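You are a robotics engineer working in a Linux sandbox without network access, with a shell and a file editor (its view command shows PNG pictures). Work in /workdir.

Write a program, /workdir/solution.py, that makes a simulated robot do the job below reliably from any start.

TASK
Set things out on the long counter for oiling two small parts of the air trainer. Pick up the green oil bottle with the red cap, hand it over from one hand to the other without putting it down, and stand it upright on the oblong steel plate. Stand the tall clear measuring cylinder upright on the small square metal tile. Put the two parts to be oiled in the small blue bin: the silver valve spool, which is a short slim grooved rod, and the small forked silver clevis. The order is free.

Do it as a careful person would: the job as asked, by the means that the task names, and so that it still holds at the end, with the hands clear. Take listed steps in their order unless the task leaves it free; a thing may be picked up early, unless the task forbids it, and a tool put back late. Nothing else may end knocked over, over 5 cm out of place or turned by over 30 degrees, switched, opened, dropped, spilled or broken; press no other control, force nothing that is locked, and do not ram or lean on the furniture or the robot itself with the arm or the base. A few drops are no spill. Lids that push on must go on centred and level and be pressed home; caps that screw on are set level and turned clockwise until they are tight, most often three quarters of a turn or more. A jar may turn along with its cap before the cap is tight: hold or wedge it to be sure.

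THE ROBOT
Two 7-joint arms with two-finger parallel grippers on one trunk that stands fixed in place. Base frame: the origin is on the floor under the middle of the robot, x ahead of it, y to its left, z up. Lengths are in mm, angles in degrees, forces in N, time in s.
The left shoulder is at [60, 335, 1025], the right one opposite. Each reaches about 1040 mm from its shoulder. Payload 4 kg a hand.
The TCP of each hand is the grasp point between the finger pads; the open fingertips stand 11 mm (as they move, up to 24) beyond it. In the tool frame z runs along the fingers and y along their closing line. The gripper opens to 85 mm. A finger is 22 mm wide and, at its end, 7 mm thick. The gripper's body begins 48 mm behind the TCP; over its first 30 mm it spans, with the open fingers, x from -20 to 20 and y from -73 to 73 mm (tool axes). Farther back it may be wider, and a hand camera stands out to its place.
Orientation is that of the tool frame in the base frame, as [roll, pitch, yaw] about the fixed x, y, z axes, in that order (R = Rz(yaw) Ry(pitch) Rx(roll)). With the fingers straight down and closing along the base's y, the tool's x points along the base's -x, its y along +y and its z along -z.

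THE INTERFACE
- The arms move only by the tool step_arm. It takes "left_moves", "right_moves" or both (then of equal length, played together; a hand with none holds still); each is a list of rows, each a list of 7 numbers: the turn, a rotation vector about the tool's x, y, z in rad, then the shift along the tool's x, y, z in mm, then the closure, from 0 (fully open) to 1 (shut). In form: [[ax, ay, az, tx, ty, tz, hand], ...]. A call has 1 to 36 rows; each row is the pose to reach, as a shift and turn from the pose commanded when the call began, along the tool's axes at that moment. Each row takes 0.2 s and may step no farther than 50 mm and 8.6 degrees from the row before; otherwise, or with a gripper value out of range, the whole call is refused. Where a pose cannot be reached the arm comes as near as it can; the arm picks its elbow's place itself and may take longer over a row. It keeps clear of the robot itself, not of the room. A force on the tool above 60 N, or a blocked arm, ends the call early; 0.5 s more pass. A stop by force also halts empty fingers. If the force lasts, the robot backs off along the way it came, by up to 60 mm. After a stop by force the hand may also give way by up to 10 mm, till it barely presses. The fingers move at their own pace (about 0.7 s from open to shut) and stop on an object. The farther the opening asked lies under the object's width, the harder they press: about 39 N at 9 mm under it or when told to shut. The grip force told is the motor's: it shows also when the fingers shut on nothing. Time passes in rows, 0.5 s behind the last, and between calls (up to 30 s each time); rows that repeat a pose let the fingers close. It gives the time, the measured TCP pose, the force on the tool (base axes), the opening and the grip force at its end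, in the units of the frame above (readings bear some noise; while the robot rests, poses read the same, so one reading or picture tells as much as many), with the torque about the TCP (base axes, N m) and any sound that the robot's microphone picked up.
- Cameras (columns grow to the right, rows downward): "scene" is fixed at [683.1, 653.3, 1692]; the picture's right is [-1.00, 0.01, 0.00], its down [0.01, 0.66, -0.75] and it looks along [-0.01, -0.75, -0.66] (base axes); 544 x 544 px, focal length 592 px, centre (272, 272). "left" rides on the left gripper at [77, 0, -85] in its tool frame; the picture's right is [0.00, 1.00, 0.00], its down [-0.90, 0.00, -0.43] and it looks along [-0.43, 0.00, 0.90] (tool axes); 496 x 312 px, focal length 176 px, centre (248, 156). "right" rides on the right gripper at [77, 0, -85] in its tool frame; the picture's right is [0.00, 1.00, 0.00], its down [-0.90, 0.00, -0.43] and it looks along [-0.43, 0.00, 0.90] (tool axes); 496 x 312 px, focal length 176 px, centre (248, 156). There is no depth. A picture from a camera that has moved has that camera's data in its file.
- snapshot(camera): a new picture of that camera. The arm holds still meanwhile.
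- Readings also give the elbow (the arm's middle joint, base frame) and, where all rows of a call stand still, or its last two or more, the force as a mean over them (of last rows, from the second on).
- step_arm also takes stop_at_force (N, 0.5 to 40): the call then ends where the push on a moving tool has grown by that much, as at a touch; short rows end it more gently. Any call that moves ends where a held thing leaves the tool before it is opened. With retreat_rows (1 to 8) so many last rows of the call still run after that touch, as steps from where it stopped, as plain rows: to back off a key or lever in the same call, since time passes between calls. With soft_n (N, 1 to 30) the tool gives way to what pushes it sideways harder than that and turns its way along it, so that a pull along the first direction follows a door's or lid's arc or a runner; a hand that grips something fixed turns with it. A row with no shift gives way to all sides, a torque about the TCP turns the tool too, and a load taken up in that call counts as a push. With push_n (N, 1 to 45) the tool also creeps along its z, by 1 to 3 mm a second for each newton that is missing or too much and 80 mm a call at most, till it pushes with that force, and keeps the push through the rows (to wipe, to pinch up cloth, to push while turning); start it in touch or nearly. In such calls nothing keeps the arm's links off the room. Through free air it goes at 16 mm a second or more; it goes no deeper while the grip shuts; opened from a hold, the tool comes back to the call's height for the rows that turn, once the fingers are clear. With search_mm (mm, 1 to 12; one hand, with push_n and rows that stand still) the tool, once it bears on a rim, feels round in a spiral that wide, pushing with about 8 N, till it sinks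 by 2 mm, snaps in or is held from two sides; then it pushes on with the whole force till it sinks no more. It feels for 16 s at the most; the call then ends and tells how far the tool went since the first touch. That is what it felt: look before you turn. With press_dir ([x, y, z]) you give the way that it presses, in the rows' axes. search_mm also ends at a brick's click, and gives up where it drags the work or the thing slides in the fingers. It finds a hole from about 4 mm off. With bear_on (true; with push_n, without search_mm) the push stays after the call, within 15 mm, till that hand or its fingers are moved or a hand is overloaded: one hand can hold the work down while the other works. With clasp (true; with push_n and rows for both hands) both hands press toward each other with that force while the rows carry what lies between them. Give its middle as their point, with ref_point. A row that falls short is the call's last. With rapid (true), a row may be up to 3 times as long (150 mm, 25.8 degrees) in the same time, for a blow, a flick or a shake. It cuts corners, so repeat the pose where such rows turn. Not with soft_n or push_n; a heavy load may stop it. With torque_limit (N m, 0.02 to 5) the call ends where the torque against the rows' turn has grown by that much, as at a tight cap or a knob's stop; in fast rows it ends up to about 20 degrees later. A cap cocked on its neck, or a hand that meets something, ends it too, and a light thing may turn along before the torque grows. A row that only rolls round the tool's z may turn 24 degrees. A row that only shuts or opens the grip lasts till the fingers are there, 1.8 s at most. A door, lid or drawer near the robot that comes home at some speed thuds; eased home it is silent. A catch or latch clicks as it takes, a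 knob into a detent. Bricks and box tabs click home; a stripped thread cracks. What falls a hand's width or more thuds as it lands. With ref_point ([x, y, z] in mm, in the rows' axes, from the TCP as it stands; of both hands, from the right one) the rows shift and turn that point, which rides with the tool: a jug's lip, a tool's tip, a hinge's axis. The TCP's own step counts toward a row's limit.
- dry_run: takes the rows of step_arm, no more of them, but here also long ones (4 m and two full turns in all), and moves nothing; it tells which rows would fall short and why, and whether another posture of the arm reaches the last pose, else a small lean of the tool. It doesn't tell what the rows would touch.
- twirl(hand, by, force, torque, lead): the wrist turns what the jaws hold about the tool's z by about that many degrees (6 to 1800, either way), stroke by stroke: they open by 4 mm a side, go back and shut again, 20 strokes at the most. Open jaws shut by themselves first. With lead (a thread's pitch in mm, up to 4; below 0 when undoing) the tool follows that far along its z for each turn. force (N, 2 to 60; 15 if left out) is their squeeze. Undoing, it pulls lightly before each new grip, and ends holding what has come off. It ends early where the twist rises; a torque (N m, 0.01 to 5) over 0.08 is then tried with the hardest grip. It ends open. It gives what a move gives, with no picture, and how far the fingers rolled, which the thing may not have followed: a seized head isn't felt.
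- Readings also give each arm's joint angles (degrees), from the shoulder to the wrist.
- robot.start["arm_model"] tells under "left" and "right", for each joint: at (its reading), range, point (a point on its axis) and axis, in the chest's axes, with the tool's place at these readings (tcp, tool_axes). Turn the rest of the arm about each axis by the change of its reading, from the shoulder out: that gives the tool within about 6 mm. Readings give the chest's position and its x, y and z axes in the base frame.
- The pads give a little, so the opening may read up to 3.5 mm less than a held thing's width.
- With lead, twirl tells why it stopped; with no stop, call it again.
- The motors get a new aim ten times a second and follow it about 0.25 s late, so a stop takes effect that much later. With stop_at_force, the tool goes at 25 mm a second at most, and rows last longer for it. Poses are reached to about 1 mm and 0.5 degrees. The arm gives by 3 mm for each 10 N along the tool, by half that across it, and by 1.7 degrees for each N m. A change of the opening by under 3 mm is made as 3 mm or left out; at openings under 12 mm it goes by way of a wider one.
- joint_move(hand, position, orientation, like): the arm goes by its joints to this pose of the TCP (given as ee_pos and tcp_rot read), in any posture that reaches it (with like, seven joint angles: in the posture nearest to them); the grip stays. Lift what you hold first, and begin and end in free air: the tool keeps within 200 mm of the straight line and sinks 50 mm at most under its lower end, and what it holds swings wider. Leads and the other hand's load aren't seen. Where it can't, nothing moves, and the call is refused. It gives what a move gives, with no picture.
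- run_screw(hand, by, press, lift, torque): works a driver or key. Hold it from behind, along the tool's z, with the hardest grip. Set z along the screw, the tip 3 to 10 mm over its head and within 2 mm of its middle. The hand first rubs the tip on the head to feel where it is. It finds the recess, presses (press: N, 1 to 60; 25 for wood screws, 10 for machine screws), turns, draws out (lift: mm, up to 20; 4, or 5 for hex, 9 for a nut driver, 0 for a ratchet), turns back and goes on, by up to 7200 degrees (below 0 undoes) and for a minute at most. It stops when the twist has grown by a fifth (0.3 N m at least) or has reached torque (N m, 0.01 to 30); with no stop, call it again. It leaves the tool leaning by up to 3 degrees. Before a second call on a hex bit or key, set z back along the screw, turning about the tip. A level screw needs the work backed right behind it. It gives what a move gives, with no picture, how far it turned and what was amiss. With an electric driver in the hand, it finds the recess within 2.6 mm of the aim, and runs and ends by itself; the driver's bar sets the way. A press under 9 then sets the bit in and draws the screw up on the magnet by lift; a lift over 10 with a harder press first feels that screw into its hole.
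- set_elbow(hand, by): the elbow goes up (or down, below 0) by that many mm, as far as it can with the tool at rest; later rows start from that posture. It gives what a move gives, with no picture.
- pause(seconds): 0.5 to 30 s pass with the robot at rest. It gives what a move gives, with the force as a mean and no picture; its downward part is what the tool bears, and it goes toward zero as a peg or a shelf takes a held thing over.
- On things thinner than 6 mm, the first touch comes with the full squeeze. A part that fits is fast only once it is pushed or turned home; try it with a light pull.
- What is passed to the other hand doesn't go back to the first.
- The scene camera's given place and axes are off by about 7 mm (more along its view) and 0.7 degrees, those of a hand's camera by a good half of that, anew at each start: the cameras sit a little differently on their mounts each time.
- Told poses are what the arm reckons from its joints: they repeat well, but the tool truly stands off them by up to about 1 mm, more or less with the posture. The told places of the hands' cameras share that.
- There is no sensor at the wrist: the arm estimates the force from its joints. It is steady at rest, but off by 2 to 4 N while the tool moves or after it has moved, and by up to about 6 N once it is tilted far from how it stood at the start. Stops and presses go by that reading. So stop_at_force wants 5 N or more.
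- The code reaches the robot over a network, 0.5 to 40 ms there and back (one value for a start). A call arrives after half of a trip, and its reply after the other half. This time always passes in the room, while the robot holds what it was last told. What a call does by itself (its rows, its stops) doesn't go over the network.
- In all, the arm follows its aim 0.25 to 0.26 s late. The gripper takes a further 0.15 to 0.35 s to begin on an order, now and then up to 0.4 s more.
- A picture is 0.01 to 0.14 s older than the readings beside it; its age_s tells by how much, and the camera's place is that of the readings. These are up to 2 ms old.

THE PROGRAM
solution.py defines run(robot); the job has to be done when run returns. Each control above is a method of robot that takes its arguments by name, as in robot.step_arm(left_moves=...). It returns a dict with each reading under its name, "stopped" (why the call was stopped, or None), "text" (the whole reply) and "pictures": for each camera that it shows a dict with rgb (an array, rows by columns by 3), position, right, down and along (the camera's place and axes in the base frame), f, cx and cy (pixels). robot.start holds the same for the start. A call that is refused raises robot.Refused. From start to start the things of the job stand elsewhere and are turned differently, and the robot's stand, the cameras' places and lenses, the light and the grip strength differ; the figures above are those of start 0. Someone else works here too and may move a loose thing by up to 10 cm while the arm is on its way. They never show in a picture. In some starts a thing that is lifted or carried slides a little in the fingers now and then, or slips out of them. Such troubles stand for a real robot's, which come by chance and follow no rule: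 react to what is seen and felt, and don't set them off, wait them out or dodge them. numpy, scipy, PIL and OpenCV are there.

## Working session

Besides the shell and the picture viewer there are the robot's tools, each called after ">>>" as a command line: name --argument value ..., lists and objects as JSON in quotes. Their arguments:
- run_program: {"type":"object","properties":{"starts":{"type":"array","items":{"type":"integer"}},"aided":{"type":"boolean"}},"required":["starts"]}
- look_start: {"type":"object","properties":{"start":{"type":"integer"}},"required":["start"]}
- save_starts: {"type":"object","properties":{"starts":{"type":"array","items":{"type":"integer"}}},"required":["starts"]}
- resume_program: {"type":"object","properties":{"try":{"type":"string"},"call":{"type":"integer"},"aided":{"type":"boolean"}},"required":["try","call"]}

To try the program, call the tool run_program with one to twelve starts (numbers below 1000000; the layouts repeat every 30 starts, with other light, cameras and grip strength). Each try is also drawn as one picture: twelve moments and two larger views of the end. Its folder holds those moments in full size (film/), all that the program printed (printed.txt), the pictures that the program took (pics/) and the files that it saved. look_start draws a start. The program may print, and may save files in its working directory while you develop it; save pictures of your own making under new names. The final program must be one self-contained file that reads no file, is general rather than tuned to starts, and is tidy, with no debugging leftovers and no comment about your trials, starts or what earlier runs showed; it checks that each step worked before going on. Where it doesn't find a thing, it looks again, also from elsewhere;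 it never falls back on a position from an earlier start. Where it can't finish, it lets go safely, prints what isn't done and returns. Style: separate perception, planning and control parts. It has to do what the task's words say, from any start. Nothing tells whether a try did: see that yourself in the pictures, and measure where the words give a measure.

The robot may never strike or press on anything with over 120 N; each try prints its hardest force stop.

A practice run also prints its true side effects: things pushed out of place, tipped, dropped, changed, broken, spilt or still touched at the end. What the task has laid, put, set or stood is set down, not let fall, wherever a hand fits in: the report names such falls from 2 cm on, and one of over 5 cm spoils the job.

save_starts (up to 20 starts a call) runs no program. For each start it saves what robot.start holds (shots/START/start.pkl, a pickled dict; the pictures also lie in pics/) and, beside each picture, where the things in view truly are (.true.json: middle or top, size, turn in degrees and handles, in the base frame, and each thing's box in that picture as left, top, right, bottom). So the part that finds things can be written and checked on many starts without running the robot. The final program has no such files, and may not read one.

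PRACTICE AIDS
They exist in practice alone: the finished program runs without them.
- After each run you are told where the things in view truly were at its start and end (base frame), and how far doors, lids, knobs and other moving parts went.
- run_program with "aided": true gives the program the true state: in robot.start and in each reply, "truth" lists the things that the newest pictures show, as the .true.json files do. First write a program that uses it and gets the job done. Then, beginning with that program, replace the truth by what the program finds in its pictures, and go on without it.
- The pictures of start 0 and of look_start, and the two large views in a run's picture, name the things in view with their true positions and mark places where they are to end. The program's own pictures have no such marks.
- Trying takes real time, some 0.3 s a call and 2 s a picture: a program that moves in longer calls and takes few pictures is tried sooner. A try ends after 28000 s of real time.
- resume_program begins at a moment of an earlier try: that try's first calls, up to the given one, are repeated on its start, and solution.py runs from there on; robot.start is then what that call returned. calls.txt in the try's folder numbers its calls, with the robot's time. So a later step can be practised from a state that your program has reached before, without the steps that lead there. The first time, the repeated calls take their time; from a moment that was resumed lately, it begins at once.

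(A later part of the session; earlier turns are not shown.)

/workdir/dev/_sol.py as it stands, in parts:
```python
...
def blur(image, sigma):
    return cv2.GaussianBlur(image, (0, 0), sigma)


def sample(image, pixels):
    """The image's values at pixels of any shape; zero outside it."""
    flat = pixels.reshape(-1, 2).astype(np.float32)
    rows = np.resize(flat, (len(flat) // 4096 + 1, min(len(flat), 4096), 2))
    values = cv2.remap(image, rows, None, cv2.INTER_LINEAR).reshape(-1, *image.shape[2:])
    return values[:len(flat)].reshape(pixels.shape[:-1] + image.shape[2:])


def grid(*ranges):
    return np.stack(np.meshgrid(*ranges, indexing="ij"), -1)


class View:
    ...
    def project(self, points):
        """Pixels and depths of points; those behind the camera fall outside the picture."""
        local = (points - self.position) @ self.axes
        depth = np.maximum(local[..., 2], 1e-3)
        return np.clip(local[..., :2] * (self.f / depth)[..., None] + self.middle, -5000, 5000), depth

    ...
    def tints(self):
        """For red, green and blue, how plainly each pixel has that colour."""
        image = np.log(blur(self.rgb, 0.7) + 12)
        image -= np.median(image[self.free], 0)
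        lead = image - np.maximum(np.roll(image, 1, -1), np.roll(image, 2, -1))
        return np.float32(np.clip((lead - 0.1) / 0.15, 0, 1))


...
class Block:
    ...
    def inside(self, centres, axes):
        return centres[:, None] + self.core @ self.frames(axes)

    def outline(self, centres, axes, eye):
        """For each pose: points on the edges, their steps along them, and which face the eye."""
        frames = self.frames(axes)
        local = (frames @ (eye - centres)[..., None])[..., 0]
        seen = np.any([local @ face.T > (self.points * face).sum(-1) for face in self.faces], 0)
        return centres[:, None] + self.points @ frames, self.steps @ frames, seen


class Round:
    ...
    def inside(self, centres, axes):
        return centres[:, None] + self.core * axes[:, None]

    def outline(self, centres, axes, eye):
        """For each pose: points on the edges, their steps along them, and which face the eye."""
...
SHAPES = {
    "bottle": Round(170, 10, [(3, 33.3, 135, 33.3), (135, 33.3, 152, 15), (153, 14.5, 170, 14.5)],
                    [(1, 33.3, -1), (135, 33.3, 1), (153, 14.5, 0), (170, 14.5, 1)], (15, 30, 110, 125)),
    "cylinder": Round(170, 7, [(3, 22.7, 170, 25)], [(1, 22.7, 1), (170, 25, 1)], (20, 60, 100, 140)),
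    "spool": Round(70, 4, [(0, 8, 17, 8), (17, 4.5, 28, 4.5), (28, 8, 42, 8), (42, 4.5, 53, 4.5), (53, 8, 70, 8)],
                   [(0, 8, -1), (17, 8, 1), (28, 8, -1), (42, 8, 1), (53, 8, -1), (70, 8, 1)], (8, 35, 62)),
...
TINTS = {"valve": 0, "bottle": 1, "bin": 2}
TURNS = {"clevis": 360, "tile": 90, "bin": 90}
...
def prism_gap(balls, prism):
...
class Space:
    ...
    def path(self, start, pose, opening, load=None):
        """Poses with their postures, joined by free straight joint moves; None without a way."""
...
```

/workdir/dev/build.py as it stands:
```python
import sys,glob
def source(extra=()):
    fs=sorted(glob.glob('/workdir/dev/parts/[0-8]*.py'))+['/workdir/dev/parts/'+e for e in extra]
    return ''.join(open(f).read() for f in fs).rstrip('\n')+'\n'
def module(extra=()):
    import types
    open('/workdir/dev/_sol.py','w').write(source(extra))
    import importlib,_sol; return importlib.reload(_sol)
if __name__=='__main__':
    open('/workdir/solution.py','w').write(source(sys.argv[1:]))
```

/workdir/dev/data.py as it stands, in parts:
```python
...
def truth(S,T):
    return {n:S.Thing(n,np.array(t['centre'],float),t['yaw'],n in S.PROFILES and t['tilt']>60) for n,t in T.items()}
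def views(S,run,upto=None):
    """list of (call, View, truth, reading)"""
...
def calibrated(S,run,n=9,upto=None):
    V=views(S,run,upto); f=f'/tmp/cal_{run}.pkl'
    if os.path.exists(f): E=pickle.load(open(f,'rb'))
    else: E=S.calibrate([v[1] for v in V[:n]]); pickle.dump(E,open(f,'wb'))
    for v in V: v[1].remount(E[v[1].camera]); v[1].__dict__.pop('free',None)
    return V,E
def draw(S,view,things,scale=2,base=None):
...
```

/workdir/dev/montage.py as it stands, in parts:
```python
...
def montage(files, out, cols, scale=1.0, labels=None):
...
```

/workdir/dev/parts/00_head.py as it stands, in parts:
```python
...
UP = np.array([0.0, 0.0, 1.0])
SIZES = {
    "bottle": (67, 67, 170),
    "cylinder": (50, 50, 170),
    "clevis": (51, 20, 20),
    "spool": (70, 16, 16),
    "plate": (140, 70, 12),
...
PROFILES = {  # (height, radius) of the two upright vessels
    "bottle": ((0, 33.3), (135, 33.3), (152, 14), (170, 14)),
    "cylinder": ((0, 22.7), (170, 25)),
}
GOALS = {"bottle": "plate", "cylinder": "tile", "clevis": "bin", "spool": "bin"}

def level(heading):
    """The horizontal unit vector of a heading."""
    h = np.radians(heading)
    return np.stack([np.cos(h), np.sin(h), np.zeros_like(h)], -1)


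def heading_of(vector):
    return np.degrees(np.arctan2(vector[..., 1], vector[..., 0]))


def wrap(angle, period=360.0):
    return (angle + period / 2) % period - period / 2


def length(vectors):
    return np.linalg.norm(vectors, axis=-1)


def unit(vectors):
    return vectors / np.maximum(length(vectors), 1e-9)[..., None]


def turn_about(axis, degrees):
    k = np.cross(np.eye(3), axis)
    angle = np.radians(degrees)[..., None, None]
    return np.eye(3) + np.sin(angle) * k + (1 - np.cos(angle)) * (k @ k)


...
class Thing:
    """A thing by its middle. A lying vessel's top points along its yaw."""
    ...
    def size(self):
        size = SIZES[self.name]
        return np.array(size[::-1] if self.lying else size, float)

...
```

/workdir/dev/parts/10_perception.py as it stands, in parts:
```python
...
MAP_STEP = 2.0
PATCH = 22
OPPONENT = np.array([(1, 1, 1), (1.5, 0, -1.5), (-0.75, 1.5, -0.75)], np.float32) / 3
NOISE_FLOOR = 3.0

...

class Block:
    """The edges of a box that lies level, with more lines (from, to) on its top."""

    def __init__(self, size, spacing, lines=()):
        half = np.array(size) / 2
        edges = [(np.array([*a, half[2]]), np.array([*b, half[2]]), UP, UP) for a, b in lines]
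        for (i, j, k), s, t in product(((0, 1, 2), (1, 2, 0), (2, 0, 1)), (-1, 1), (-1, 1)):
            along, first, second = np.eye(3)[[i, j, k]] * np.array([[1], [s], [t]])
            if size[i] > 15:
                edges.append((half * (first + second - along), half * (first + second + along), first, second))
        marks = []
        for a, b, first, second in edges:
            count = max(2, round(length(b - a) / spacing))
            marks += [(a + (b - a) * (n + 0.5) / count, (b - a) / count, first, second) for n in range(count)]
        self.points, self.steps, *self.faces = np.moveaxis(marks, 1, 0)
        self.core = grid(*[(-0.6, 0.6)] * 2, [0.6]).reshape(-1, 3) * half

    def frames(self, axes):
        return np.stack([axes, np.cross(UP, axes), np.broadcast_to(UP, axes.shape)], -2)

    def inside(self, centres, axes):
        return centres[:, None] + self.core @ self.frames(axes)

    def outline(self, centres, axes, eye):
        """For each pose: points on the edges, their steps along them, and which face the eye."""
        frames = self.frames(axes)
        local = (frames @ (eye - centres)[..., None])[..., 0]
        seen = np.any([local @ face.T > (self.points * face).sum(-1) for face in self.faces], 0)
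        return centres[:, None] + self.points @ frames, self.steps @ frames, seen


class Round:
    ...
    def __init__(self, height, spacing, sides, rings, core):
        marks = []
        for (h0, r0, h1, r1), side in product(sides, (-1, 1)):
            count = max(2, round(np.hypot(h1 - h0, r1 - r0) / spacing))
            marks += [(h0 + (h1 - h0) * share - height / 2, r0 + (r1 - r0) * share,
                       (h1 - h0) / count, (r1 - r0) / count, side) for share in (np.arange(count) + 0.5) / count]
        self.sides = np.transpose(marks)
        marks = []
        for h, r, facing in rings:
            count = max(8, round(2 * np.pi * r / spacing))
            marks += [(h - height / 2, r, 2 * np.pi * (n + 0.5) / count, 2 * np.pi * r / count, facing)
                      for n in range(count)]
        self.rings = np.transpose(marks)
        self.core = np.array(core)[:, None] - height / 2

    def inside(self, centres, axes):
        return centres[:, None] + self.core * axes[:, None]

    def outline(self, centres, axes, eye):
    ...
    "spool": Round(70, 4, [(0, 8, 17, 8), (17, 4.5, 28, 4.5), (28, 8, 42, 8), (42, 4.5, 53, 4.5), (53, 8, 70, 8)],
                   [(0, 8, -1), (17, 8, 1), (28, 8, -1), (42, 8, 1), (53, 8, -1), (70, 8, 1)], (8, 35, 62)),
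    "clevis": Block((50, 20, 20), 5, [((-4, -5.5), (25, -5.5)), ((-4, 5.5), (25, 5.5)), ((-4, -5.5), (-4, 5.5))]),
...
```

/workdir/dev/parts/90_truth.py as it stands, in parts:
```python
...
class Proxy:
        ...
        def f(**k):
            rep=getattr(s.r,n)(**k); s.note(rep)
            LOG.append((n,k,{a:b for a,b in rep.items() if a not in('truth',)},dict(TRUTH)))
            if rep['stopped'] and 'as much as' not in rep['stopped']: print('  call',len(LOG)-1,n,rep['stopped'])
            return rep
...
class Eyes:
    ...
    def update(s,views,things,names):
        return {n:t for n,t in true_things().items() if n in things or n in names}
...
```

View /workdir/dev/m0.png

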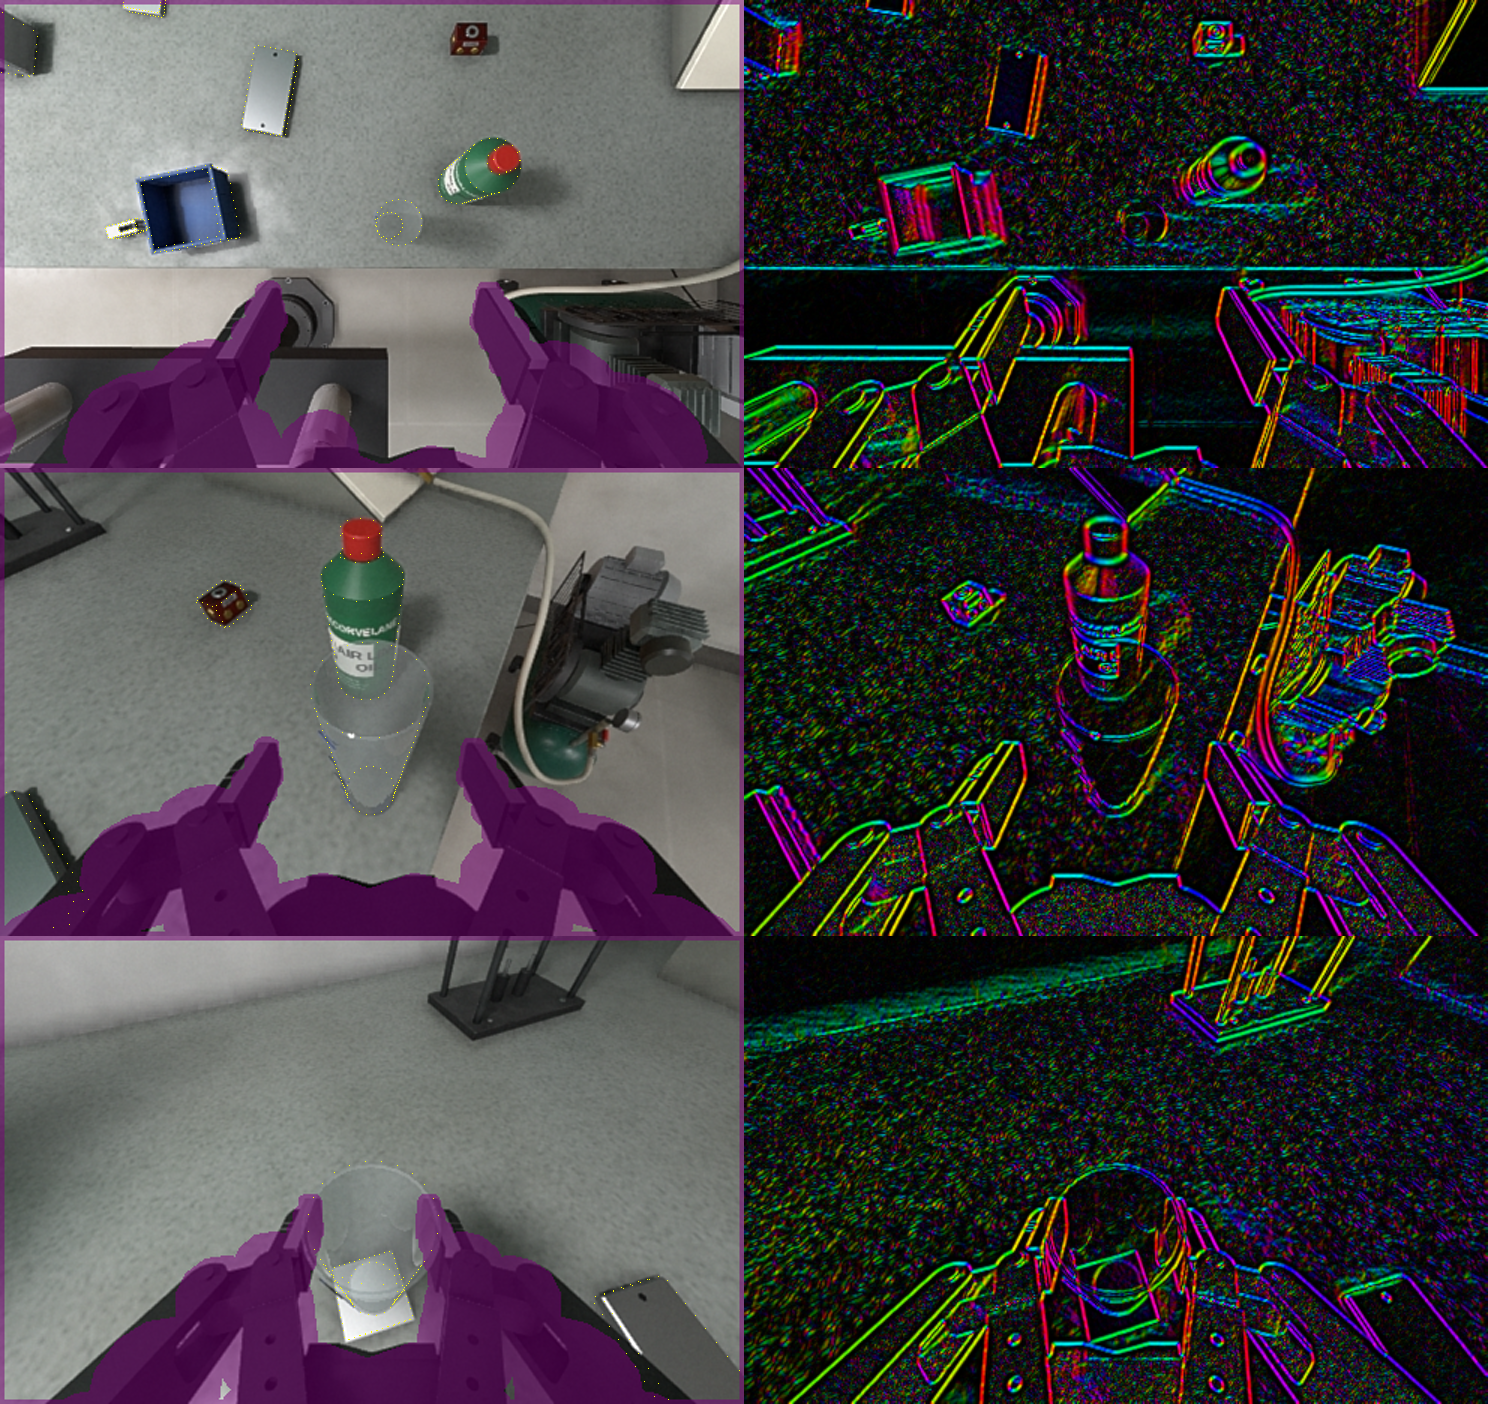

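```bash
cd /workdir/dev; cat > parts/15_search.py <<'E'
# --------------------------------------------------------------------------
# Perception: finding things
# --------------------------------------------------------------------------

SHORT_OUTLINE = 60.0
CANDIDATES = 10
BATCH = 1500


def silhouette(view, name, centre, axis):
    """The pixels that a thing covers."""
    points = SHAPES[name].outline(centre[None], axis[None], view.position)[0][0]
    pixels, depth = view.project(points)
    mask = np.zeros(view.rgb.shape[:2], np.uint8)
    if (depth > 5).sum() > 2:
        hull = cv2.convexHull(np.int32(pixels[depth > 5].round()))
        cv2.fillConvexPoly(mask, hull, 1)
        cv2.polylines(mask, [hull], True, 1, 7)
    return mask > 0


class Matcher:
    """Rates poses of one thing by how well its outline and colour show in a set of views."""

    def __init__(self, name, views, others):
        self.name, self.shape, self.views = name, SHAPES[name], views
        self.sharp, self.colour = [], []
        for view in views:
            free = view.free.copy()
            for other in others:
                free &= ~silhouette(view, *other)
            free = np.float32(free)[..., None]
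            tint = view.tints[..., TINTS[name]] - 1 if name in TINTS else -view.tints.max(-1)
            self.sharp.append(np.dstack([view.edges * free, free]))
            self.colour.append(np.dstack([tint[..., None] * free, free]))

    @cached_property
    def soft(self):
        return [blur(field, 1.3) for field in self.sharp]

    def sums(self, centres, axes, fields):
        """For each pose: the edges found along its outline, and the length of outline in view."""
        found, shown = np.zeros((2, len(centres)))
        for view, field in zip(self.views, fields):
            pixels, depth = view.project(centres)
            margin = 100 * view.f / depth
            rows = np.flatnonzero((abs(pixels - view.middle) < view.middle + margin[:, None]).all(-1) & (depth > 1))
            if not len(rows):
                continue
            points, steps, seen = self.shape.outline(centres[rows], axes[rows], view.position)
            pixels = view.project(points)[0]
            dx, dy = np.moveaxis(view.project(points + steps / 10)[0] - pixels, -1, 0) * 10
            a, b, free = np.moveaxis(sample(field, pixels), -1, 0)
            squared = dx * dx + dy * dy + 1e-9
            weight = seen * np.minimum(np.sqrt(squared), 5)
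            found[rows] += (weight * (a * (dy * dy - dx * dx) - 2 * b * dx * dy) / squared).sum(-1)
            shown[rows] += (weight * free).sum(-1)
        return found, shown

    def colour_fault(self, centres, axes):
        """The share of each pose's body that has the wrong colour."""
        points = self.shape.inside(centres, axes)
        fault, free = sum(sample(colour, view.project(points)[0]).sum(1)
                          for view, colour in zip(self.views, self.colour)).T
        return -fault / (free + 0.5)

    def rate(self, centres, axes, fields):
        scores = []
        for i in range(0, len(centres), BATCH):
            batch = centres[i:i + BATCH], axes[i:i + BATCH]
            found, shown = self.sums(*batch, fields)
            scores.append(found / (shown + SHORT_OUTLINE) * (1 - self.colour_fault(*batch) ** 2))
        return np.concatenate(scores)

    def refine(self, centre, axis, shifts, hinge, step, turn):
        """Climbs to the best pose nearby, shifting along two directions and turning about a hinge."""
        moves = grid((0, -1, 1), (0, -1, 1), (0, -1, 1) if turn else (0,)).reshape(-1, 3)
        for fields, scale in ((self.soft, 1), (self.sharp, 0.5), (self.sharp, 0.2)):
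            for _ in range(6):
                centres = centre + scale * step * moves[:, :2] @ shifts
                axes = turn_about(hinge, scale * turn * moves[:, 2]) @ axis
                scores = self.rate(centres, axes, fields)
                centre, axis = centres[scores.argmax()], axes[scores.argmax()]
                if scores.argmax() == 0:
                    break
        return scores.max(), centre, axis

    def busy(self, places):
        """How many edges of the right colour lie round each place."""
        total = 0
        for view, field, colour in zip(self.views, self.sharp, self.colour):
            pixels, depth = view.project(places)
            spread = np.clip(0.3 * SIZES[self.name][0] * view.f / np.median(depth), 1, 15)
            strength = length(blur(field[..., :2], 1.3)) * (1 + colour[..., 0])
            total = total + sample(blur(np.dstack([strength, field[..., 2]]), spread), pixels)
        return total[:, 0] / (total[:, 1] + 0.3)

    def best_resting(self, places, lying=False, most=4000):
        """The best-rated pose of the thing with its middle near one of the places."""
        standing = self.name in PROFILES and not lying
        reach = SIZES[self.name][2 if lying else 0] / 2
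        turn = 0 if standing else np.degrees(2.5 / reach)
        if standing:
            axes = UP[None]
        else:
            axes = level(np.arange(0, 360 if lying else TURNS.get(self.name, 180), 2.5 * turn))
            places = places[np.argsort(-self.busy(places))[:most]] if len(places) > most else places
        scores = self.rate(np.repeat(places, len(axes), 0), np.tile(axes, (len(places), 1)), self.soft)
        scores = scores.reshape(len(places), -1)
        fits = []
        for _ in range(CANDIDATES):
            i, j = np.unravel_index(scores.argmax(), scores.shape)
            if scores[i, j] <= 0:
                break
            fits.append(self.refine(places[i], axes[j], np.eye(3)[:2], UP, 2.5, turn))
            scores[length(places - places[i]) < 12] = 0
        return sorted(fits, key=lambda fit: -fit[0])


E
cat > t_find.py <<'E'
import sys,time,build,data,numpy as np
np.set_printoptions(precision=1,suppress=True,linewidth=200)
S=build.module()
for run in sys.argv[1:]:
    V,E=data.calibrated(S,run,upto=19); views=[v[1] for v in V]; T=data.truth(S,V[-1][2]); found={}
    print('==',run)
    for name in ('bottle','bin','valve','supply','plate','tile','clevis','cylinder','spool'):
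        t=time.time()
        others=[(f.name,f.centre,f.axis) for f in found.values() if not(name=='spool' and f.name=='supply')]
        M=S.Matcher(name,views,others); h=S.SIZES[name][2]/2
        if name=='spool': c=found['supply'].centre; P=S.grid(np.arange(-40,41,3)+c[0],np.arange(-60,61,3)+c[1],[975+h]).reshape(-1,3)
        else: P=S.grid(np.arange(420,1050,4.),np.arange(-720,420,4.),[900+h]).reshape(-1,3)
        F=M.best_resting(P); s,c,a=F[0]; found[name]=S.Thing(name,c,S.heading_of(a))
        nxt=[f for f in F if np.linalg.norm(f[1]-c)>25][:1]
        tr=T.get(name)
        print(f'{name:9s} {s:.2f} next',*['%.2f %s'%(f[0],f[1][:2]) for f in nxt],'err',(c-tr.centre) if tr else c,'yaw %.1f'%(S.wrap(S.heading_of(a)-tr.yaw,S.TURNS.get(name,180)) if tr and not tr.standing else 0),'%.1fs'%(time.time()-t))
E
python3 t_find.py 006_start6 006_start5 005_start1
```

```text
== 006_start6
bottle    0.63 next 0.11 [ 540.8 -600.5] err [-0.5 -0.5  0. ] yaw 0.0 3.5s
bin       0.73 next 0.34 [ 503.2 -159.2] err [-1. -1.  0.] yaw 0.5 6.2s
valve     0.49 next 0.44 [ 782.5 -584.5] err [-333.  431.    1.] yaw 10.8 2.4s
supply    0.52 next 0.25 [796.  191.2] err [1.  0.  0.5] yaw 0.3 5.3s
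plate     0.69 next 0.58 [786.2 196. ] err [-1.   0.2  0. ] yaw -0.2 8.5s
tile      0.53 next 0.44 [ 491.  -178.2] err [-95.2 198.2   0.5] yaw 0.9 2.8s
clevis    0.46 next 0.37 [806.5 147.2] err [-0.8  0.   0. ] yaw -0.6 6.2s
cylinder  0.30 next 0.26 [1045.2  424.8] err [-0.2 -1.   0. ] yaw 0.0 3.4s
spool     0.18 next 0.18 [774.2 217.5] err [ 17.  -29.2   0. ] yaw -9.0 2.3s
== 006_start5
bottle    0.53 next 0.10 [ 506.5 -195.2] err [-0.2 -0.5  0. ] yaw 0.0 3.8s
bin       0.69 next err [-0.8 -0.8  0. ] yaw -0.7 7.1s
valve     0.46 next 0.36 [623.8  72. ] err [ 3.5 -1.5  1. ] yaw 3.7 2.7s
supply    0.57 next 0.28 [618.   84.8] err [ 3.  -1.2  0.5] yaw 0.3 7.7s
plate     0.67 next 0.64 [611.5 117.8] err [0. 1. 0.] yaw 0.6 9.8s
tile      0.60 next 0.53 [643.  76.] err [-226.  -104.8    0.5] yaw 32.2 2.3s
clevis    0.48 next 0.42 [651.  54.] err [-0.2 -0.5  0. ] yaw 1.1 5.8s
cylinder  0.29 next 0.16 [ 420.8 -148. ] err [ 0.2 -0.5  0. ] yaw 0.0 2.7s
spool     0.21 next 0.17 [867.8 335.5] err [22.  -4.5  0. ] yaw -14.3 1.3s
== 005_start1
bottle    0.57 next 0.06 [ 792.  -265.2] err [ 0. -1.  0.] yaw 0.0 2.8s
bin       0.68 next err [ 1. -2.  0.] yaw 0.8 4.9s
valve     0.57 next 0.56 [741.  147.2] err [-165.  625.    1.] yaw -88.3 2.4s
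supply    0.55 next 0.22 [ 793.2 -360. ] err [ 4.2 -1.5  0.5] yaw 0.3 5.1s
plate     0.48 next 0.38 [ 783.5 -361.2] err [ 13.2 421.8   0. ] yaw 56.2 6.3s
tile      0.72 next 0.57 [ 848.2 -136.8] err [-0.8 -1.5  0.5] yaw -0.3 2.3s
clevis    0.48 next 0.44 [ 606.5 -262.8] err [148.2 400.    0. ] yaw -39.4 4.9s
cylinder  0.54 next 0.33 [1043.8  421.5] err [ 0.8 -1.2  0. ] yaw 0.0 2.5s
spool     0.31 next 0.21 [896.2 289. ] err [ 0.  -2.8  0. ] yaw -0.8 1.2s
```

```bash
cd /workdir/dev; python3 - <<'E'
s=open('parts/15_search.py').read()
old=s[s.index("            found[rows] += (weight"):s.index("        return found, shown")]
new='''            in_view = (weight * free).sum(-1)
            trust = np.clip((in_view / (weight.sum(-1) + 1e-9) - 0.2) / 0.5, 0, 1)
            found[rows] += trust * (weight * (a * (dy * dy - dx * dx) - 2 * b * dx * dy) / squared).sum(-1)
            shown[rows] += trust * in_view
'''
s=s.replace(old,new)
s=s.replace("return -fault / (free + 0.5)","return ((self.name in TINTS) * 0.5 - fault) / (free + 0.5)")
open('parts/15_search.py','w').write(s)
s=open('t_find.py').read()
s=s.replace("        F=M.best","        if name!='spool': P=P[np.min([np.full(len(P),99.)]+[S.prism_gap(np.insert(P*[1,1,0]+[0,0,904],3,0,1)[:,None],(*f.centre[:2],f.yaw,*f.size[:2]/2,0,0,2000)) for f in found.values()],0)>0.35*S.SIZES[name][1]]\n        F=M.best")
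s=s.replace("'%.1fs'%(time.time()-t))","'%.1fs'%(time.time()-t),'at truth %.2f'%M.refine(tr.centre,tr.axis,np.eye(3)[:2],S.UP,1,0)[0] if tr else '')")
open('t_find.py','w').write(s)
E
python3 t_find.py 006_start6 006_start5 005_start1
python3 - <<'E'
import sys; sys.path.insert(0,'/workdir/dev')
import build,data,montage,numpy as np,time,cv2
S=build.module(); ims=[]
for run in ('006_start6','006_start5'):
  V,E=data.calibrated(S,run)
  n=0
  for i,v,T,rd in V:
    t=data.truth(S,T).get('spool')
    if t is None: continue
    uv,d=v.project(t.centre)
    if t.centre[2]>970 and sample_ok(v,uv) if False else (t.centre[2]>970 and 10<uv[0]<480 and 5<uv[1]<(180 if v.camera!='scene' else 530) and (i<19 or d<220)):
        e=v.edges; hsv=np.stack([(np.degrees(np.arctan2(e[...,1],e[...,0]))%360)/2,255+0*e[...,0],np.clip(200*np.linalg.norm(e,axis=-1),0,255)],-1).astype('u1')
        h=int(55*v.f/d)
        for base in (None,cv2.cvtColor(hsv,cv2.COLOR_HSV2RGB)):
            im=data.draw(S,v,[t],4,base); im=np.pad(im,((400,400),(400,400),(0,0))); x,y=(uv*4+400).astype(int)
            ims.append(cv2.resize(im[y-4*h:y+4*h,x-4*h:x+4*h],(240,240),interpolation=cv2.INTER_AREA))
montage.montage(ims[:24],'m0.png',6)
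E
```

```text
== 006_start6
bottle    0.60 next 0.10 [ 540.8 -600.5] err [-0.5 -0.5  0. ] yaw 0.0 2.9s at truth 0.60
bin       0.73 next 0.35 [ 503.2 -159.2] err [-1.2 -1.   0. ] yaw 0.5 5.6s at truth 0.73
valve     0.44 next err [ 2.5 -1.5  1. ] yaw -1.9 2.0s at truth 0.42
supply    0.53 next 0.26 [794.2 190.8] err [0.8 0.2 0.5] yaw -0.1 4.8s at truth 0.54
plate     0.69 next 0.38 [ 538.5 -668. ] err [-1.   0.2  0. ] yaw -0.2 5.8s at truth 0.69
tile      0.57 next 0.27 [ 537.8 -676.5] err [-1.2  0.5  0.5] yaw 0.5 2.0s at truth 0.58
clevis    0.46 next 0.43 [781.2 136. ] err [-0.8  0.   0. ] yaw -0.6 5.0s at truth 0.46
cylinder  0.31 next 0.26 [1045.2  424.8] err [-0.5 -1.   0. ] yaw 0.0 2.3s at truth 0.31
spool     0.21 next 0.13 [779.2 189.5] err [-0.8  0.2  0. ] yaw -0.8 1.8s at truth 0.21
== 006_start5
bottle    0.51 next 0.10 [ 506.5 -195.2] err [-0.5 -0.5  0. ] yaw 0.0 2.9s at truth 0.51
bin       0.69 next err [-1. -1.  0.] yaw -0.7 6.5s at truth 0.68
valve     0.43 next 0.14 [ 836.2 -461. ] err [ 3.5 -1.5  1. ] yaw 3.7 3.0s at truth 0.42
supply    0.56 next 0.25 [904.5 351. ] err [ 2.5 -1.   0.5] yaw -0.6 8.3s at truth 0.57
plate     0.67 next 0.33 [ 469.5 -281. ] err [0.  0.8 0. ] yaw 0.6 11.3s at truth 0.67
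tile      0.73 next 0.28 [ 475.2 -262.5] err [0.  0.  0.5] yaw -0.5 3.5s at truth 0.74
clevis    0.48 next 0.30 [579.2  59.5] err [-0.2 -0.5  0. ] yaw 1.1 7.4s at truth 0.47
cylinder  0.29 next 0.15 [1005.2  414.8] err [ 0.2 -0.5  0. ] yaw 0.0 3.1s at truth 0.29
spool     0.21 next 0.18 [847.2 324.5] err [22.  -4.8  0. ] yaw -14.3 1.8s at truth 0.18
== 005_start1
bottle    0.54 next 0.06 [ 800.8 -310.2] err [ 0. -1.  0.] yaw 0.0 4.1s at truth 0.54
bin       0.71 next err [ 0.8 -1.5  0. ] yaw 0.3 6.6s at truth 0.71
valve     0.39 next err [-4.5 -2.8  1. ] yaw 0.9 3.2s at truth 0.40
supply    0.59 next 0.26 [853.2 297. ] err [ 4.2 -1.5  0.5] yaw -0.1 6.7s at truth 0.59
plate     0.71 next 0.36 [ 782.8 -358.8] err [-1. -1.  0.] yaw -0.1 10.0s at truth 0.71
tile      0.74 next 0.30 [959.8 394. ] err [ 0.8 -1.8  0.5] yaw -0.3 2.8s at truth 0.75
clevis    0.44 next 0.41 [752.  137.8] err [-0.5 -0.8  0. ] yaw -0.1 6.3s at truth 0.44
cylinder  0.52 next 0.31 [1043.8  421.5] err [ 0.8 -1.2  0. ] yaw 0.0 2.7s at truth 0.52
spool     0.27 next 0.19 [896.2 289. ] err [ 0.  -3.2  0. ] yaw -0.8 1.4s at truth 0.27
```

View /workdir/dev/m0.png

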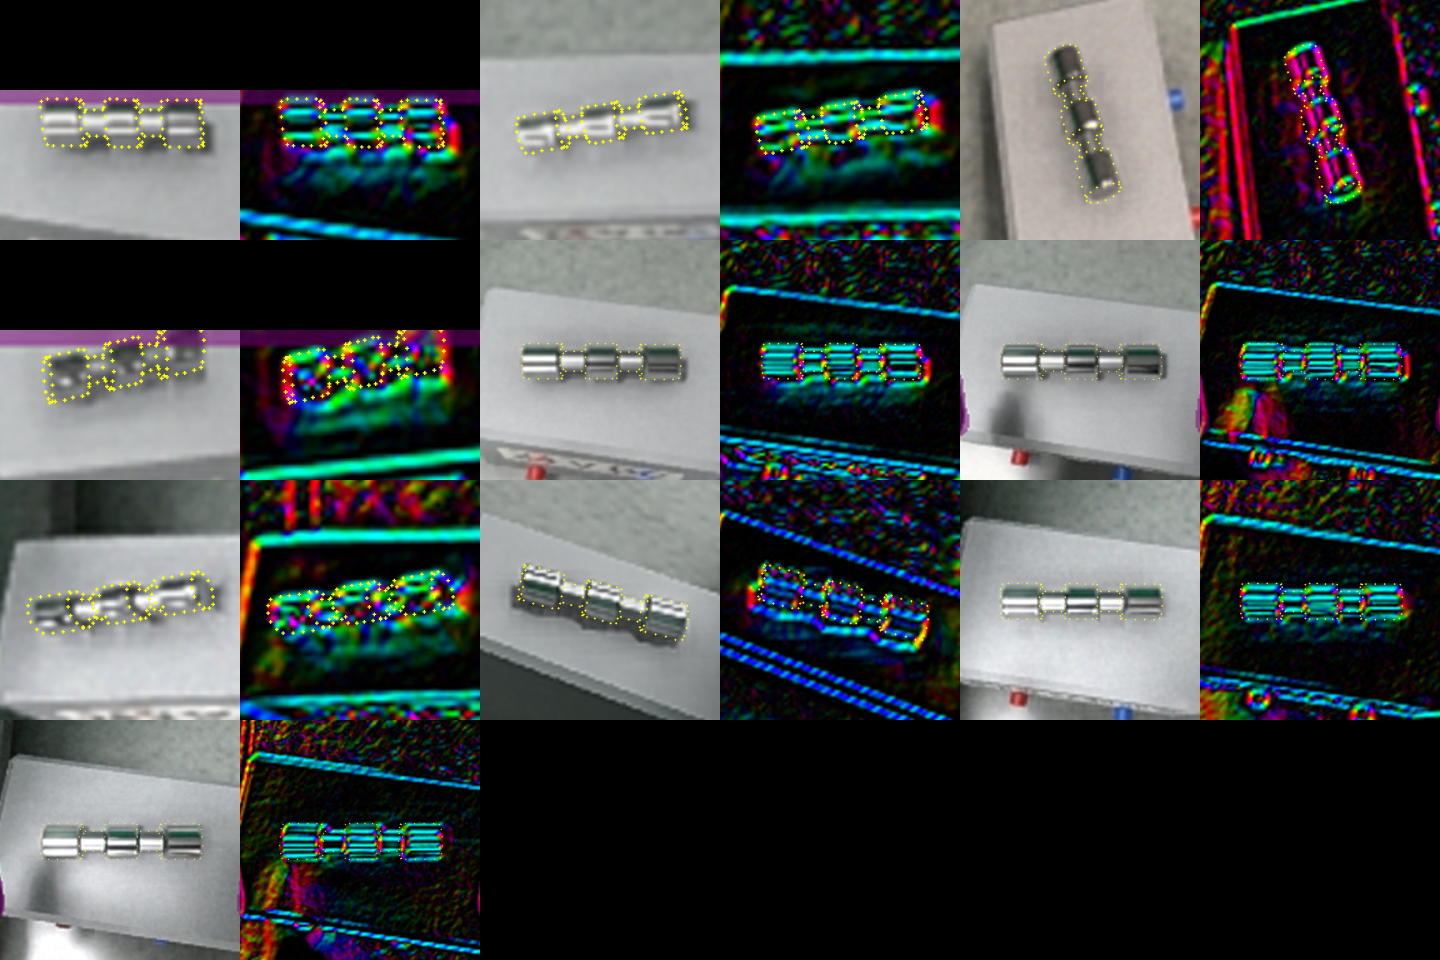

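```bash
cd /workdir/dev; python3 - <<'E' 2>/dev/null
import sys; sys.path.insert(0,'/workdir/dev')
import build,data,montage,numpy as np,time,cv2
S=build.module(); ims=[];lab=[]
for run in '005_start0 005_start1 006_start3 006_start4 006_start5 006_start7 006_start8 006_start9 006_start10'.split():
    V,E=data.calibrated(S,run,upto=19)
    G=S.grid(np.arange(1350,300,-4.),np.arange(750,-1250,-4.),[900.])[:,:,0]
    st=[]
    for i,v,T,rd in V:
        px,d=v.project(G); st.append(np.where((S.sample(np.float32(v.free),px)>.99)[...,None],S.sample(v.rgb,px),np.nan))
    im=np.nan_to_num(np.nanmedian(st,0)).astype('u1').copy()
    for x in range(400,1301,200): im[(1350-x)//4,::4]=(255,255,0)
    for y in range(-1200,701,200): im[::4,(750-y)//4]=(255,255,0) if y else (255,0,0)
    ims.append(im); lab.append(f"{run} spool {T['spool']['centre'][:2]}")
montage.montage(ims,'m0.png',3,1,lab)
E
```

```text
(no output)
```

View /workdir/dev/m0.png

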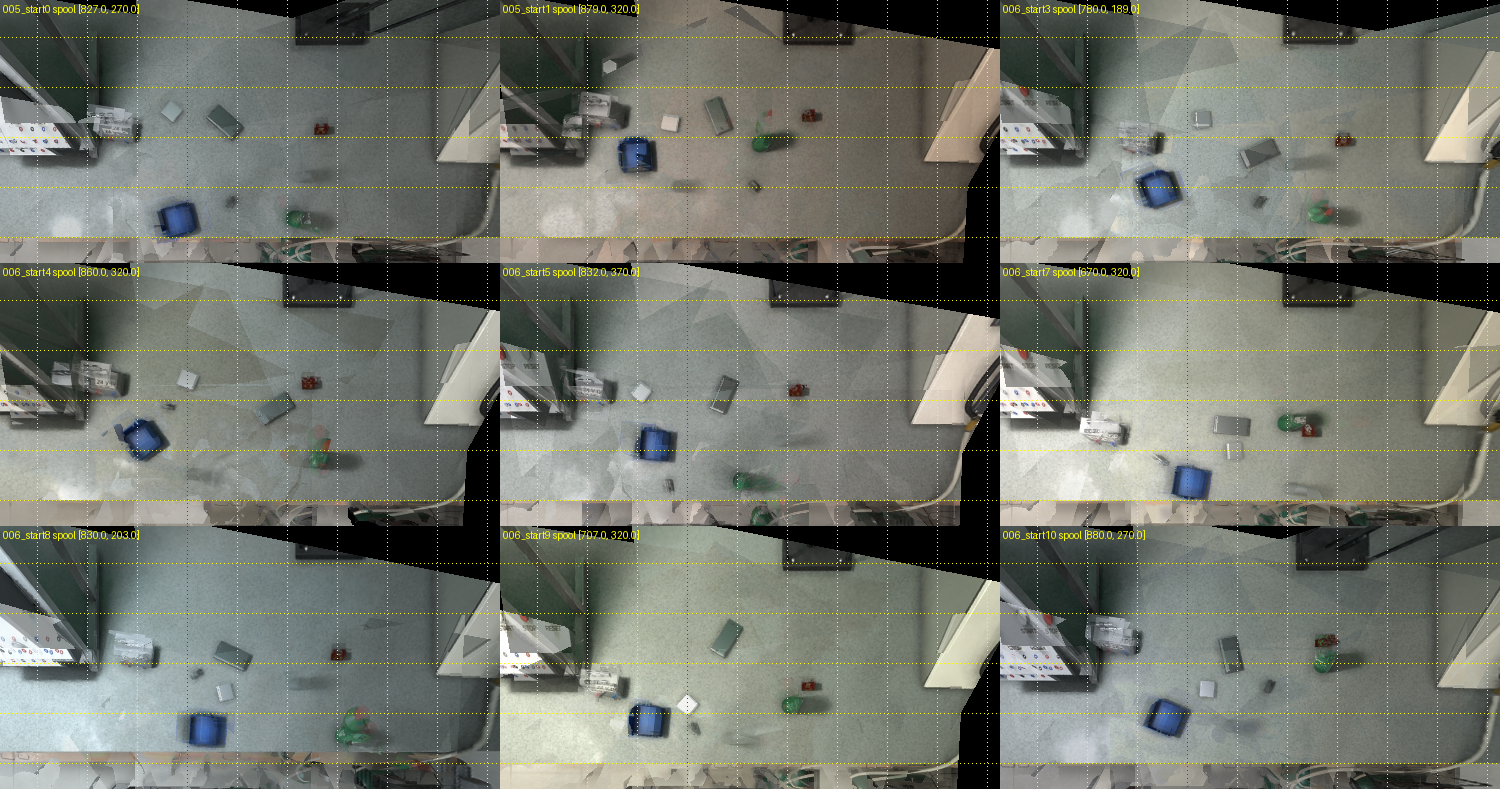

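```bash
cd /workdir/dev; python3 - <<'E'
s=open('parts/10_perception.py').read()
old=s[s.index("    @cached_property\n    def edges"):s.index("    @cached_property\n    def tints")]
new='''    @cached_property
    def gradients(self):
        """Squared and mixed sharp changes of colour at each pixel, in units of the picture's usual ones."""
        image = np.log(self.rgb + 20) @ OPPONENT.T
        dy, dx = np.gradient(blur(image, P['s0']) - blur(image, P['s1']), axis=(0, 1))
        noise = np.median((dx * dx + dy * dy)[self.free], 0)
        gain = 1 / (noise + P['chroma'] * noise[0] + 1e-7)
        energy, plus, cross = (dx * dx + dy * dy) @ gain, (dx * dx - dy * dy) @ gain, 2 * dx * dy @ gain
        return np.float32(np.dstack([energy, plus, cross]) / np.median(energy[self.free]))

    @cached_property
    def edges(self):
        """Each pixel's edge as a vector of twice its angle, about 1 long where it is plain."""
        energy = self.gradients[..., 0]
        field = self.gradients[..., 1:] / (0.4 * energy + 0.8 * blur(energy, 1.5) + P['floor'])[..., None]
        return field - P['sub'] * blur(field, 4.0)

    @cached_property
    def stir(self):
        """How much goes on round each pixel, from 0 to 1."""
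        energy = blur(self.gradients[..., 0], 0.8)
        return energy / (energy + P['stir'])

'''
s=s.replace(old,new).replace("NOISE_FLOOR = 3.0","P = dict(s0=0.6, s1=3.0, chroma=0.15, floor=3.0, sub=0.0, stir=12.0, halo=1.0)")
s=s.replace('''        self.core = grid(*[(-0.6, 0.6)] * 2, [0.6]).reshape(-1, 3) * half
''','''        self.core = grid(np.linspace(-0.7, 0.7, 4), (-0.6, 0.6), [0.6]).reshape(-1, 3) * half
        self.halo = halo_round(half)
''')
s=s.replace('''    def frames(self, axes):
        return np.stack([axes, np.cross(UP, axes), np.broadcast_to(UP, axes.shape)], -2)

    def inside(self, centres, axes):
        return centres[:, None] + self.core @ self.frames(axes)

''','')
s=s.replace("frames = self.frames(axes)","frames = frames_of(axes, UP)")
s=s.replace('''        self.core = np.array(core)[:, None] - height / 2

    def inside(self, centres, axes):
        return centres[:, None] + self.core * axes[:, None]
''','''        self.core = (np.array(core)[:, None] - height / 2) * (1, 0, 0)
        self.halo = halo_round(np.array([height / 2, rings[0][1], 0]))
''')
s=s.replace('''class Block:''','''def frames_of(axes, upward):
    """Axes (as rows) of things that lie along the given axes, their backs turned upward."""
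    across = unit(np.cross(upward, axes))
    return np.stack([axes, across, np.cross(axes, across)], -2)


def halo_round(half):
    """Points a little way off a rectangle."""
    ring = level(np.arange(0, 360, 22.5))
    return ring / abs(ring).max(-1, keepdims=True) * (half + HALO) - ring * 0.2 * HALO * abs(ring[:, :1] * ring[:, 1:2])


class Block:''').replace("PATCH = 22\n","PATCH = 22\nHALO = 14.0\n")
s=s.replace("(8, 35, 62))","(4, 13, 22, 31, 39, 48, 57, 66))")
s=s.replace('''    def __init__(self, size, spacing, lines=()):
''','''    def __init__(self, size, spacing, lines=()):
''')
open('parts/10_perception.py','w').write(s)
s=open('parts/15_search.py').read()
old=s[s.index("    def colour_fault"):s.index("    def refine")]
new='''    def means(self, marks, centres, axes):
        """For each pose: the mean colour fault and stir that the views show at marks on the thing."""
        total = 0
        for view, looks in zip(self.views, self.looks):
            upward = view.position - centres if isinstance(self.shape, Round) else UP
            total = total + sample(looks, view.project(centres[:, None] + marks @ frames_of(axes, upward))[0]).sum(1)
        return (total[:, :2] + (0.5 * (self.name in TINTS), 0.1)).T / (total[:, 2] + 0.5)

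    def rate(self, centres, axes, fields):
        scores = []
        for i in range(0, len(centres), BATCH):
            batch = centres[i:i + BATCH], axes[i:i + BATCH]
            found, shown = self.sums(*batch, fields)
            fault, within = self.means(self.shape.core, *batch)
            around = self.means(self.shape.halo, *batch)[1]
            score = found / (shown + SHORT_OUTLINE) * (1 - P['halo'] * around)
            if self.name in PARTS:
                score = score * np.clip(2 * (within - around) + 0.3, 0.1, 2)
            scores.append(score * (1 - fault ** 2))
        return np.concatenate(scores)

'''
s=s.replace(old,new)
s=s.replace("self.sharp, self.colour = [], []","self.sharp, self.looks = [], []")
s=s.replace('''            tint = view.tints[..., TINTS[name]] - 1 if name in TINTS else -view.tints.max(-1)
''','''            fault = 1 - view.tints[..., TINTS[name]] if name in TINTS else view.tints.max(-1)
''').replace("self.colour.append(np.dstack([tint[..., None] * free, free]))","self.looks.append(np.dstack([fault, view.stir, np.ones_like(fault)]) * free)")
old=s[s.index("        total = 0\n        for view, field, colour"):s.index("    def best_resting")]
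new='''        total = 0
        for view, looks in zip(self.views, self.looks):
            pixels, depth = view.project(places)
            spread = np.clip(0.3 * SIZES[self.name][0] * view.f / max(np.median(depth), 300), 1, 15)
            fault, stir, free = np.moveaxis(looks, -1, 0)
            total = total + sample(blur(np.dstack([stir * (1 - fault), free]), spread), pixels)
        return total[:, 0] / (total[:, 1] + 0.3)

'''
s=s.replace(old,new).replace("most=4000","most=2000")
open('parts/15_search.py','w').write(s)
s=open('parts/00_head.py').read()
s=s.replace('GOALS = {','PARTS = ("clevis", "spool")\nGOALS = {')
open('parts/00_head.py','w').write(s)
E
cat > t_find.py <<'E'
import sys,time,build,data,numpy as np
from multiprocessing import Pool
np.set_printoptions(precision=0,suppress=True,linewidth=200)
S=build.module()
import cv2; cv2.setNumThreads(1)
NAMES=('bottle','bin','valve','supply','plate','tile','clevis','cylinder','spool')
def one(a):
    run,P,names=a; S.P.update(P)
    V,E=data.calibrated(S,run,upto=19); views=[v[1] for v in V]; T=data.truth(S,V[-1][2]); found={}; out={}
    for name in NAMES:
        tr=T.get(name)
        if name not in names:
            if tr: found[name]=tr
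            continue
        t=time.time()
        others=[(f.name,f.centre,f.axis) for f in found.values() if not(name=='spool' and f.name=='supply')]
        M=S.Matcher(name,views,others); h=S.SIZES[name][2]/2
        if name=='spool': c=found['supply'].centre; P=S.grid(np.arange(-40,41,3)+c[0],np.arange(-60,61,3)+c[1],[975+h]).reshape(-1,3)
        else:
            P=S.grid(np.arange(420,1080,4.),np.arange(-760,420,4.),[900+h]).reshape(-1,3)
            if 'supply' in found: P=P[(P[:,0]<600)|(P[:,1]<found['supply'].centre[1]+80)]
            P=P[np.min([np.full(len(P),99.)]+[S.prism_gap(np.insert(P*[1,1,0]+[0,0,904],3,0,1)[:,None],(*f.centre[:2],f.yaw,*f.size[:2]/2,0,0,2000)) for f in found.values()],0)>0.35*S.SIZES[name][1]]
        F=M.best_resting(P); found[name]=tr or S.Thing(name,F[0][1],S.heading_of(F[0][2]))
        near=lambda f: np.linalg.norm(f[1]-found[name].centre)<(8 if name!='valve' else 20)
        good=[f[0] for f in F if near(f)]+[0]; bad=[(f[0],f[1]) for f in F if np.linalg.norm(f[1]-found[name].centre)>20]+[(0,0)]
        out[name]=(good[0],bad[0][0],time.time()-t,bad[0][1])
    return out
def test(runs,P,names=NAMES,v=False):
    with Pool(2) as p: R=p.map(one,[(r,P,names) for r in runs])
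    print(P)
    for n in names:
        a=np.array([r[n][:3] for r in R]); w=np.argmax(a[:,1]/(a[:,0]+1e-6))
        print(f'  {n:9s} true min {a[:,0].min():.2f} med {np.median(a[:,0]):.2f} | false max {a[:,1].max():.2f} med {np.median(a[:,1]):.2f} | ratio worst {a[w,1]/(a[w,0]+1e-6):.2f} ({runs[w]} {R[w][n][3]}) med {np.median(a[:,1]/(a[:,0]+1e-6)):.2f} | {a[:,2].mean():.1f}s')
RUNS='005_start0 005_start1 006_start3 006_start4 006_start5 006_start6 006_start7 006_start8 006_start9 006_start10'.split()
if __name__=='__main__':
    test(RUNS,{})
    for P in (dict(sub=1.0),dict(s1=8.0),dict(floor=1.5),dict(chroma=0.03)): test(RUNS,P,('tile','clevis','cylinder','spool'))
E
export OMP_NUM_THREADS=1 OPENBLAS_NUM_THREADS=1; time python3 t_find.py
```

```text
{}
  bottle    true min 0.18 med 0.34 | false max 0.08 med 0.04 | ratio worst 0.37 (006_start10 [ 798. -558.  985.]) med 0.12 | 5.1s
  bin       true min 0.23 med 0.29 | false max 0.17 med 0.07 | ratio worst 0.61 (005_start1 [721. 185. 925.]) med 0.24 | 4.6s
  valve     true min 0.17 med 0.19 | false max 0.11 med 0.05 | ratio worst 0.64 (006_start8 [425. 416. 918.]) med 0.25 | 2.2s
  supply    true min 0.21 med 0.25 | false max 0.21 med 0.14 | ratio worst 0.74 (006_start7 [664. 296. 938.]) med 0.61 | 5.2s
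  plate     true min 0.49 med 0.56 | false max 0.35 med 0.28 | ratio worst 0.62 (006_start4 [ 754. -332.  906.]) med 0.54 | 7.2s
  tile      true min 0.45 med 0.56 | false max 0.20 med 0.15 | ratio worst 0.36 (006_start10 [ 798. -592.  904.]) med 0.27 | 2.5s
  clevis    true min 0.43 med 0.54 | false max 0.26 med 0.22 | ratio worst 0.57 (006_start10 [594.   5. 910.]) med 0.37 | 5.0s
  cylinder  true min 0.20 med 0.25 | false max 0.22 med 0.16 | ratio worst 0.98 (005_start0 [1033.  360.  985.]) med 0.54 | 3.6s
  spool     true min 0.17 med 0.25 | false max 0.12 med 0.08 | ratio worst 0.43 (006_start4 [860. 346. 983.]) med 0.31 | 2.4s
{'sub': 1.0}
  tile      true min 0.29 med 0.38 | false max 0.15 med 0.12 | ratio worst 0.37 (006_start7 [ 628. -184.  904.]) med 0.32 | 2.6s
  clevis    true min 0.28 med 0.39 | false max 0.18 med 0.14 | ratio worst 0.48 (006_start10 [595.   5. 910.]) med 0.37 | 4.5s
  cylinder  true min 0.14 med 0.17 | false max 0.16 med 0.11 | ratio worst 0.93 (005_start0 [1011.  345.  985.]) med 0.53 | 3.5s
  spool     true min 0.14 med 0.22 | false max 0.11 med 0.07 | ratio worst 0.41 (006_start4 [860. 346. 983.]) med 0.31 | 2.2s
{'s1': 8.0}
  tile      true min 0.46 med 0.56 | false max 0.25 med 0.19 | ratio worst 0.53 (006_start3 [766. 126. 904.]) med 0.35 | 2.7s
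  clevis    true min 0.48 med 0.57 | false max 0.29 med 0.26 | ratio worst 0.60 (006_start3 [529.  99. 910.]) med 0.43 | 4.6s
  cylinder  true min 0.23 med 0.27 | false max 0.23 med 0.18 | ratio worst 0.86 (005_start0 [996. 335. 985.]) med 0.53 | 3.6s
  spool     true min 0.17 med 0.26 | false max 0.13 med 0.09 | ratio worst 0.43 (006_start4 [860. 345. 983.]) med 0.30 | 2.2s
{'floor': 1.5}
  tile      true min 0.48 med 0.58 | false max 0.21 med 0.16 | ratio worst 0.35 (006_start10 [ 798. -592.  904.]) med 0.28 | 2.4s
  clevis    true min 0.45 med 0.56 | false max 0.27 med 0.23 | ratio worst 0.57 (006_start10 [595.   4. 910.]) med 0.38 | 4.2s
  cylinder  true min 0.24 med 0.29 | false max 0.23 med 0.18 | ratio worst 0.86 (005_start0 [1033.  360.  985.]) med 0.49 | 3.3s
  spool     true min 0.17 med 0.25 | false max 0.12 med 0.08 | ratio worst 0.43 (006_start4 [860. 346. 983.]) med 0.31 | 2.1s
{'chroma': 0.03}
  tile      true min 0.44 med 0.55 | false max 0.20 med 0.15 | ratio worst 0.35 (006_start10 [ 798. -592.  904.]) med 0.27 | 2.8s
  clevis    true min 0.43 med 0.56 | false max 0.25 med 0.21 | ratio worst 0.55 (006_start10 [595.   4. 910.]) med 0.36 | 4.9s
  cylinder  true min 0.18 med 0.23 | false max 0.21 med 0.15 | ratio worst 1.08 (005_start0 [1011.  345.  985.]) med 0.57 | 3.7s
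  spool     true min 0.17 med 0.24 | false max 0.11 med 0.08 | ratio worst 0.42 (006_start4 [860. 346. 983.]) med 0.31 | 2.4s
real	8m53.247s
user	14m34.414s
sys	0m11.772s
```

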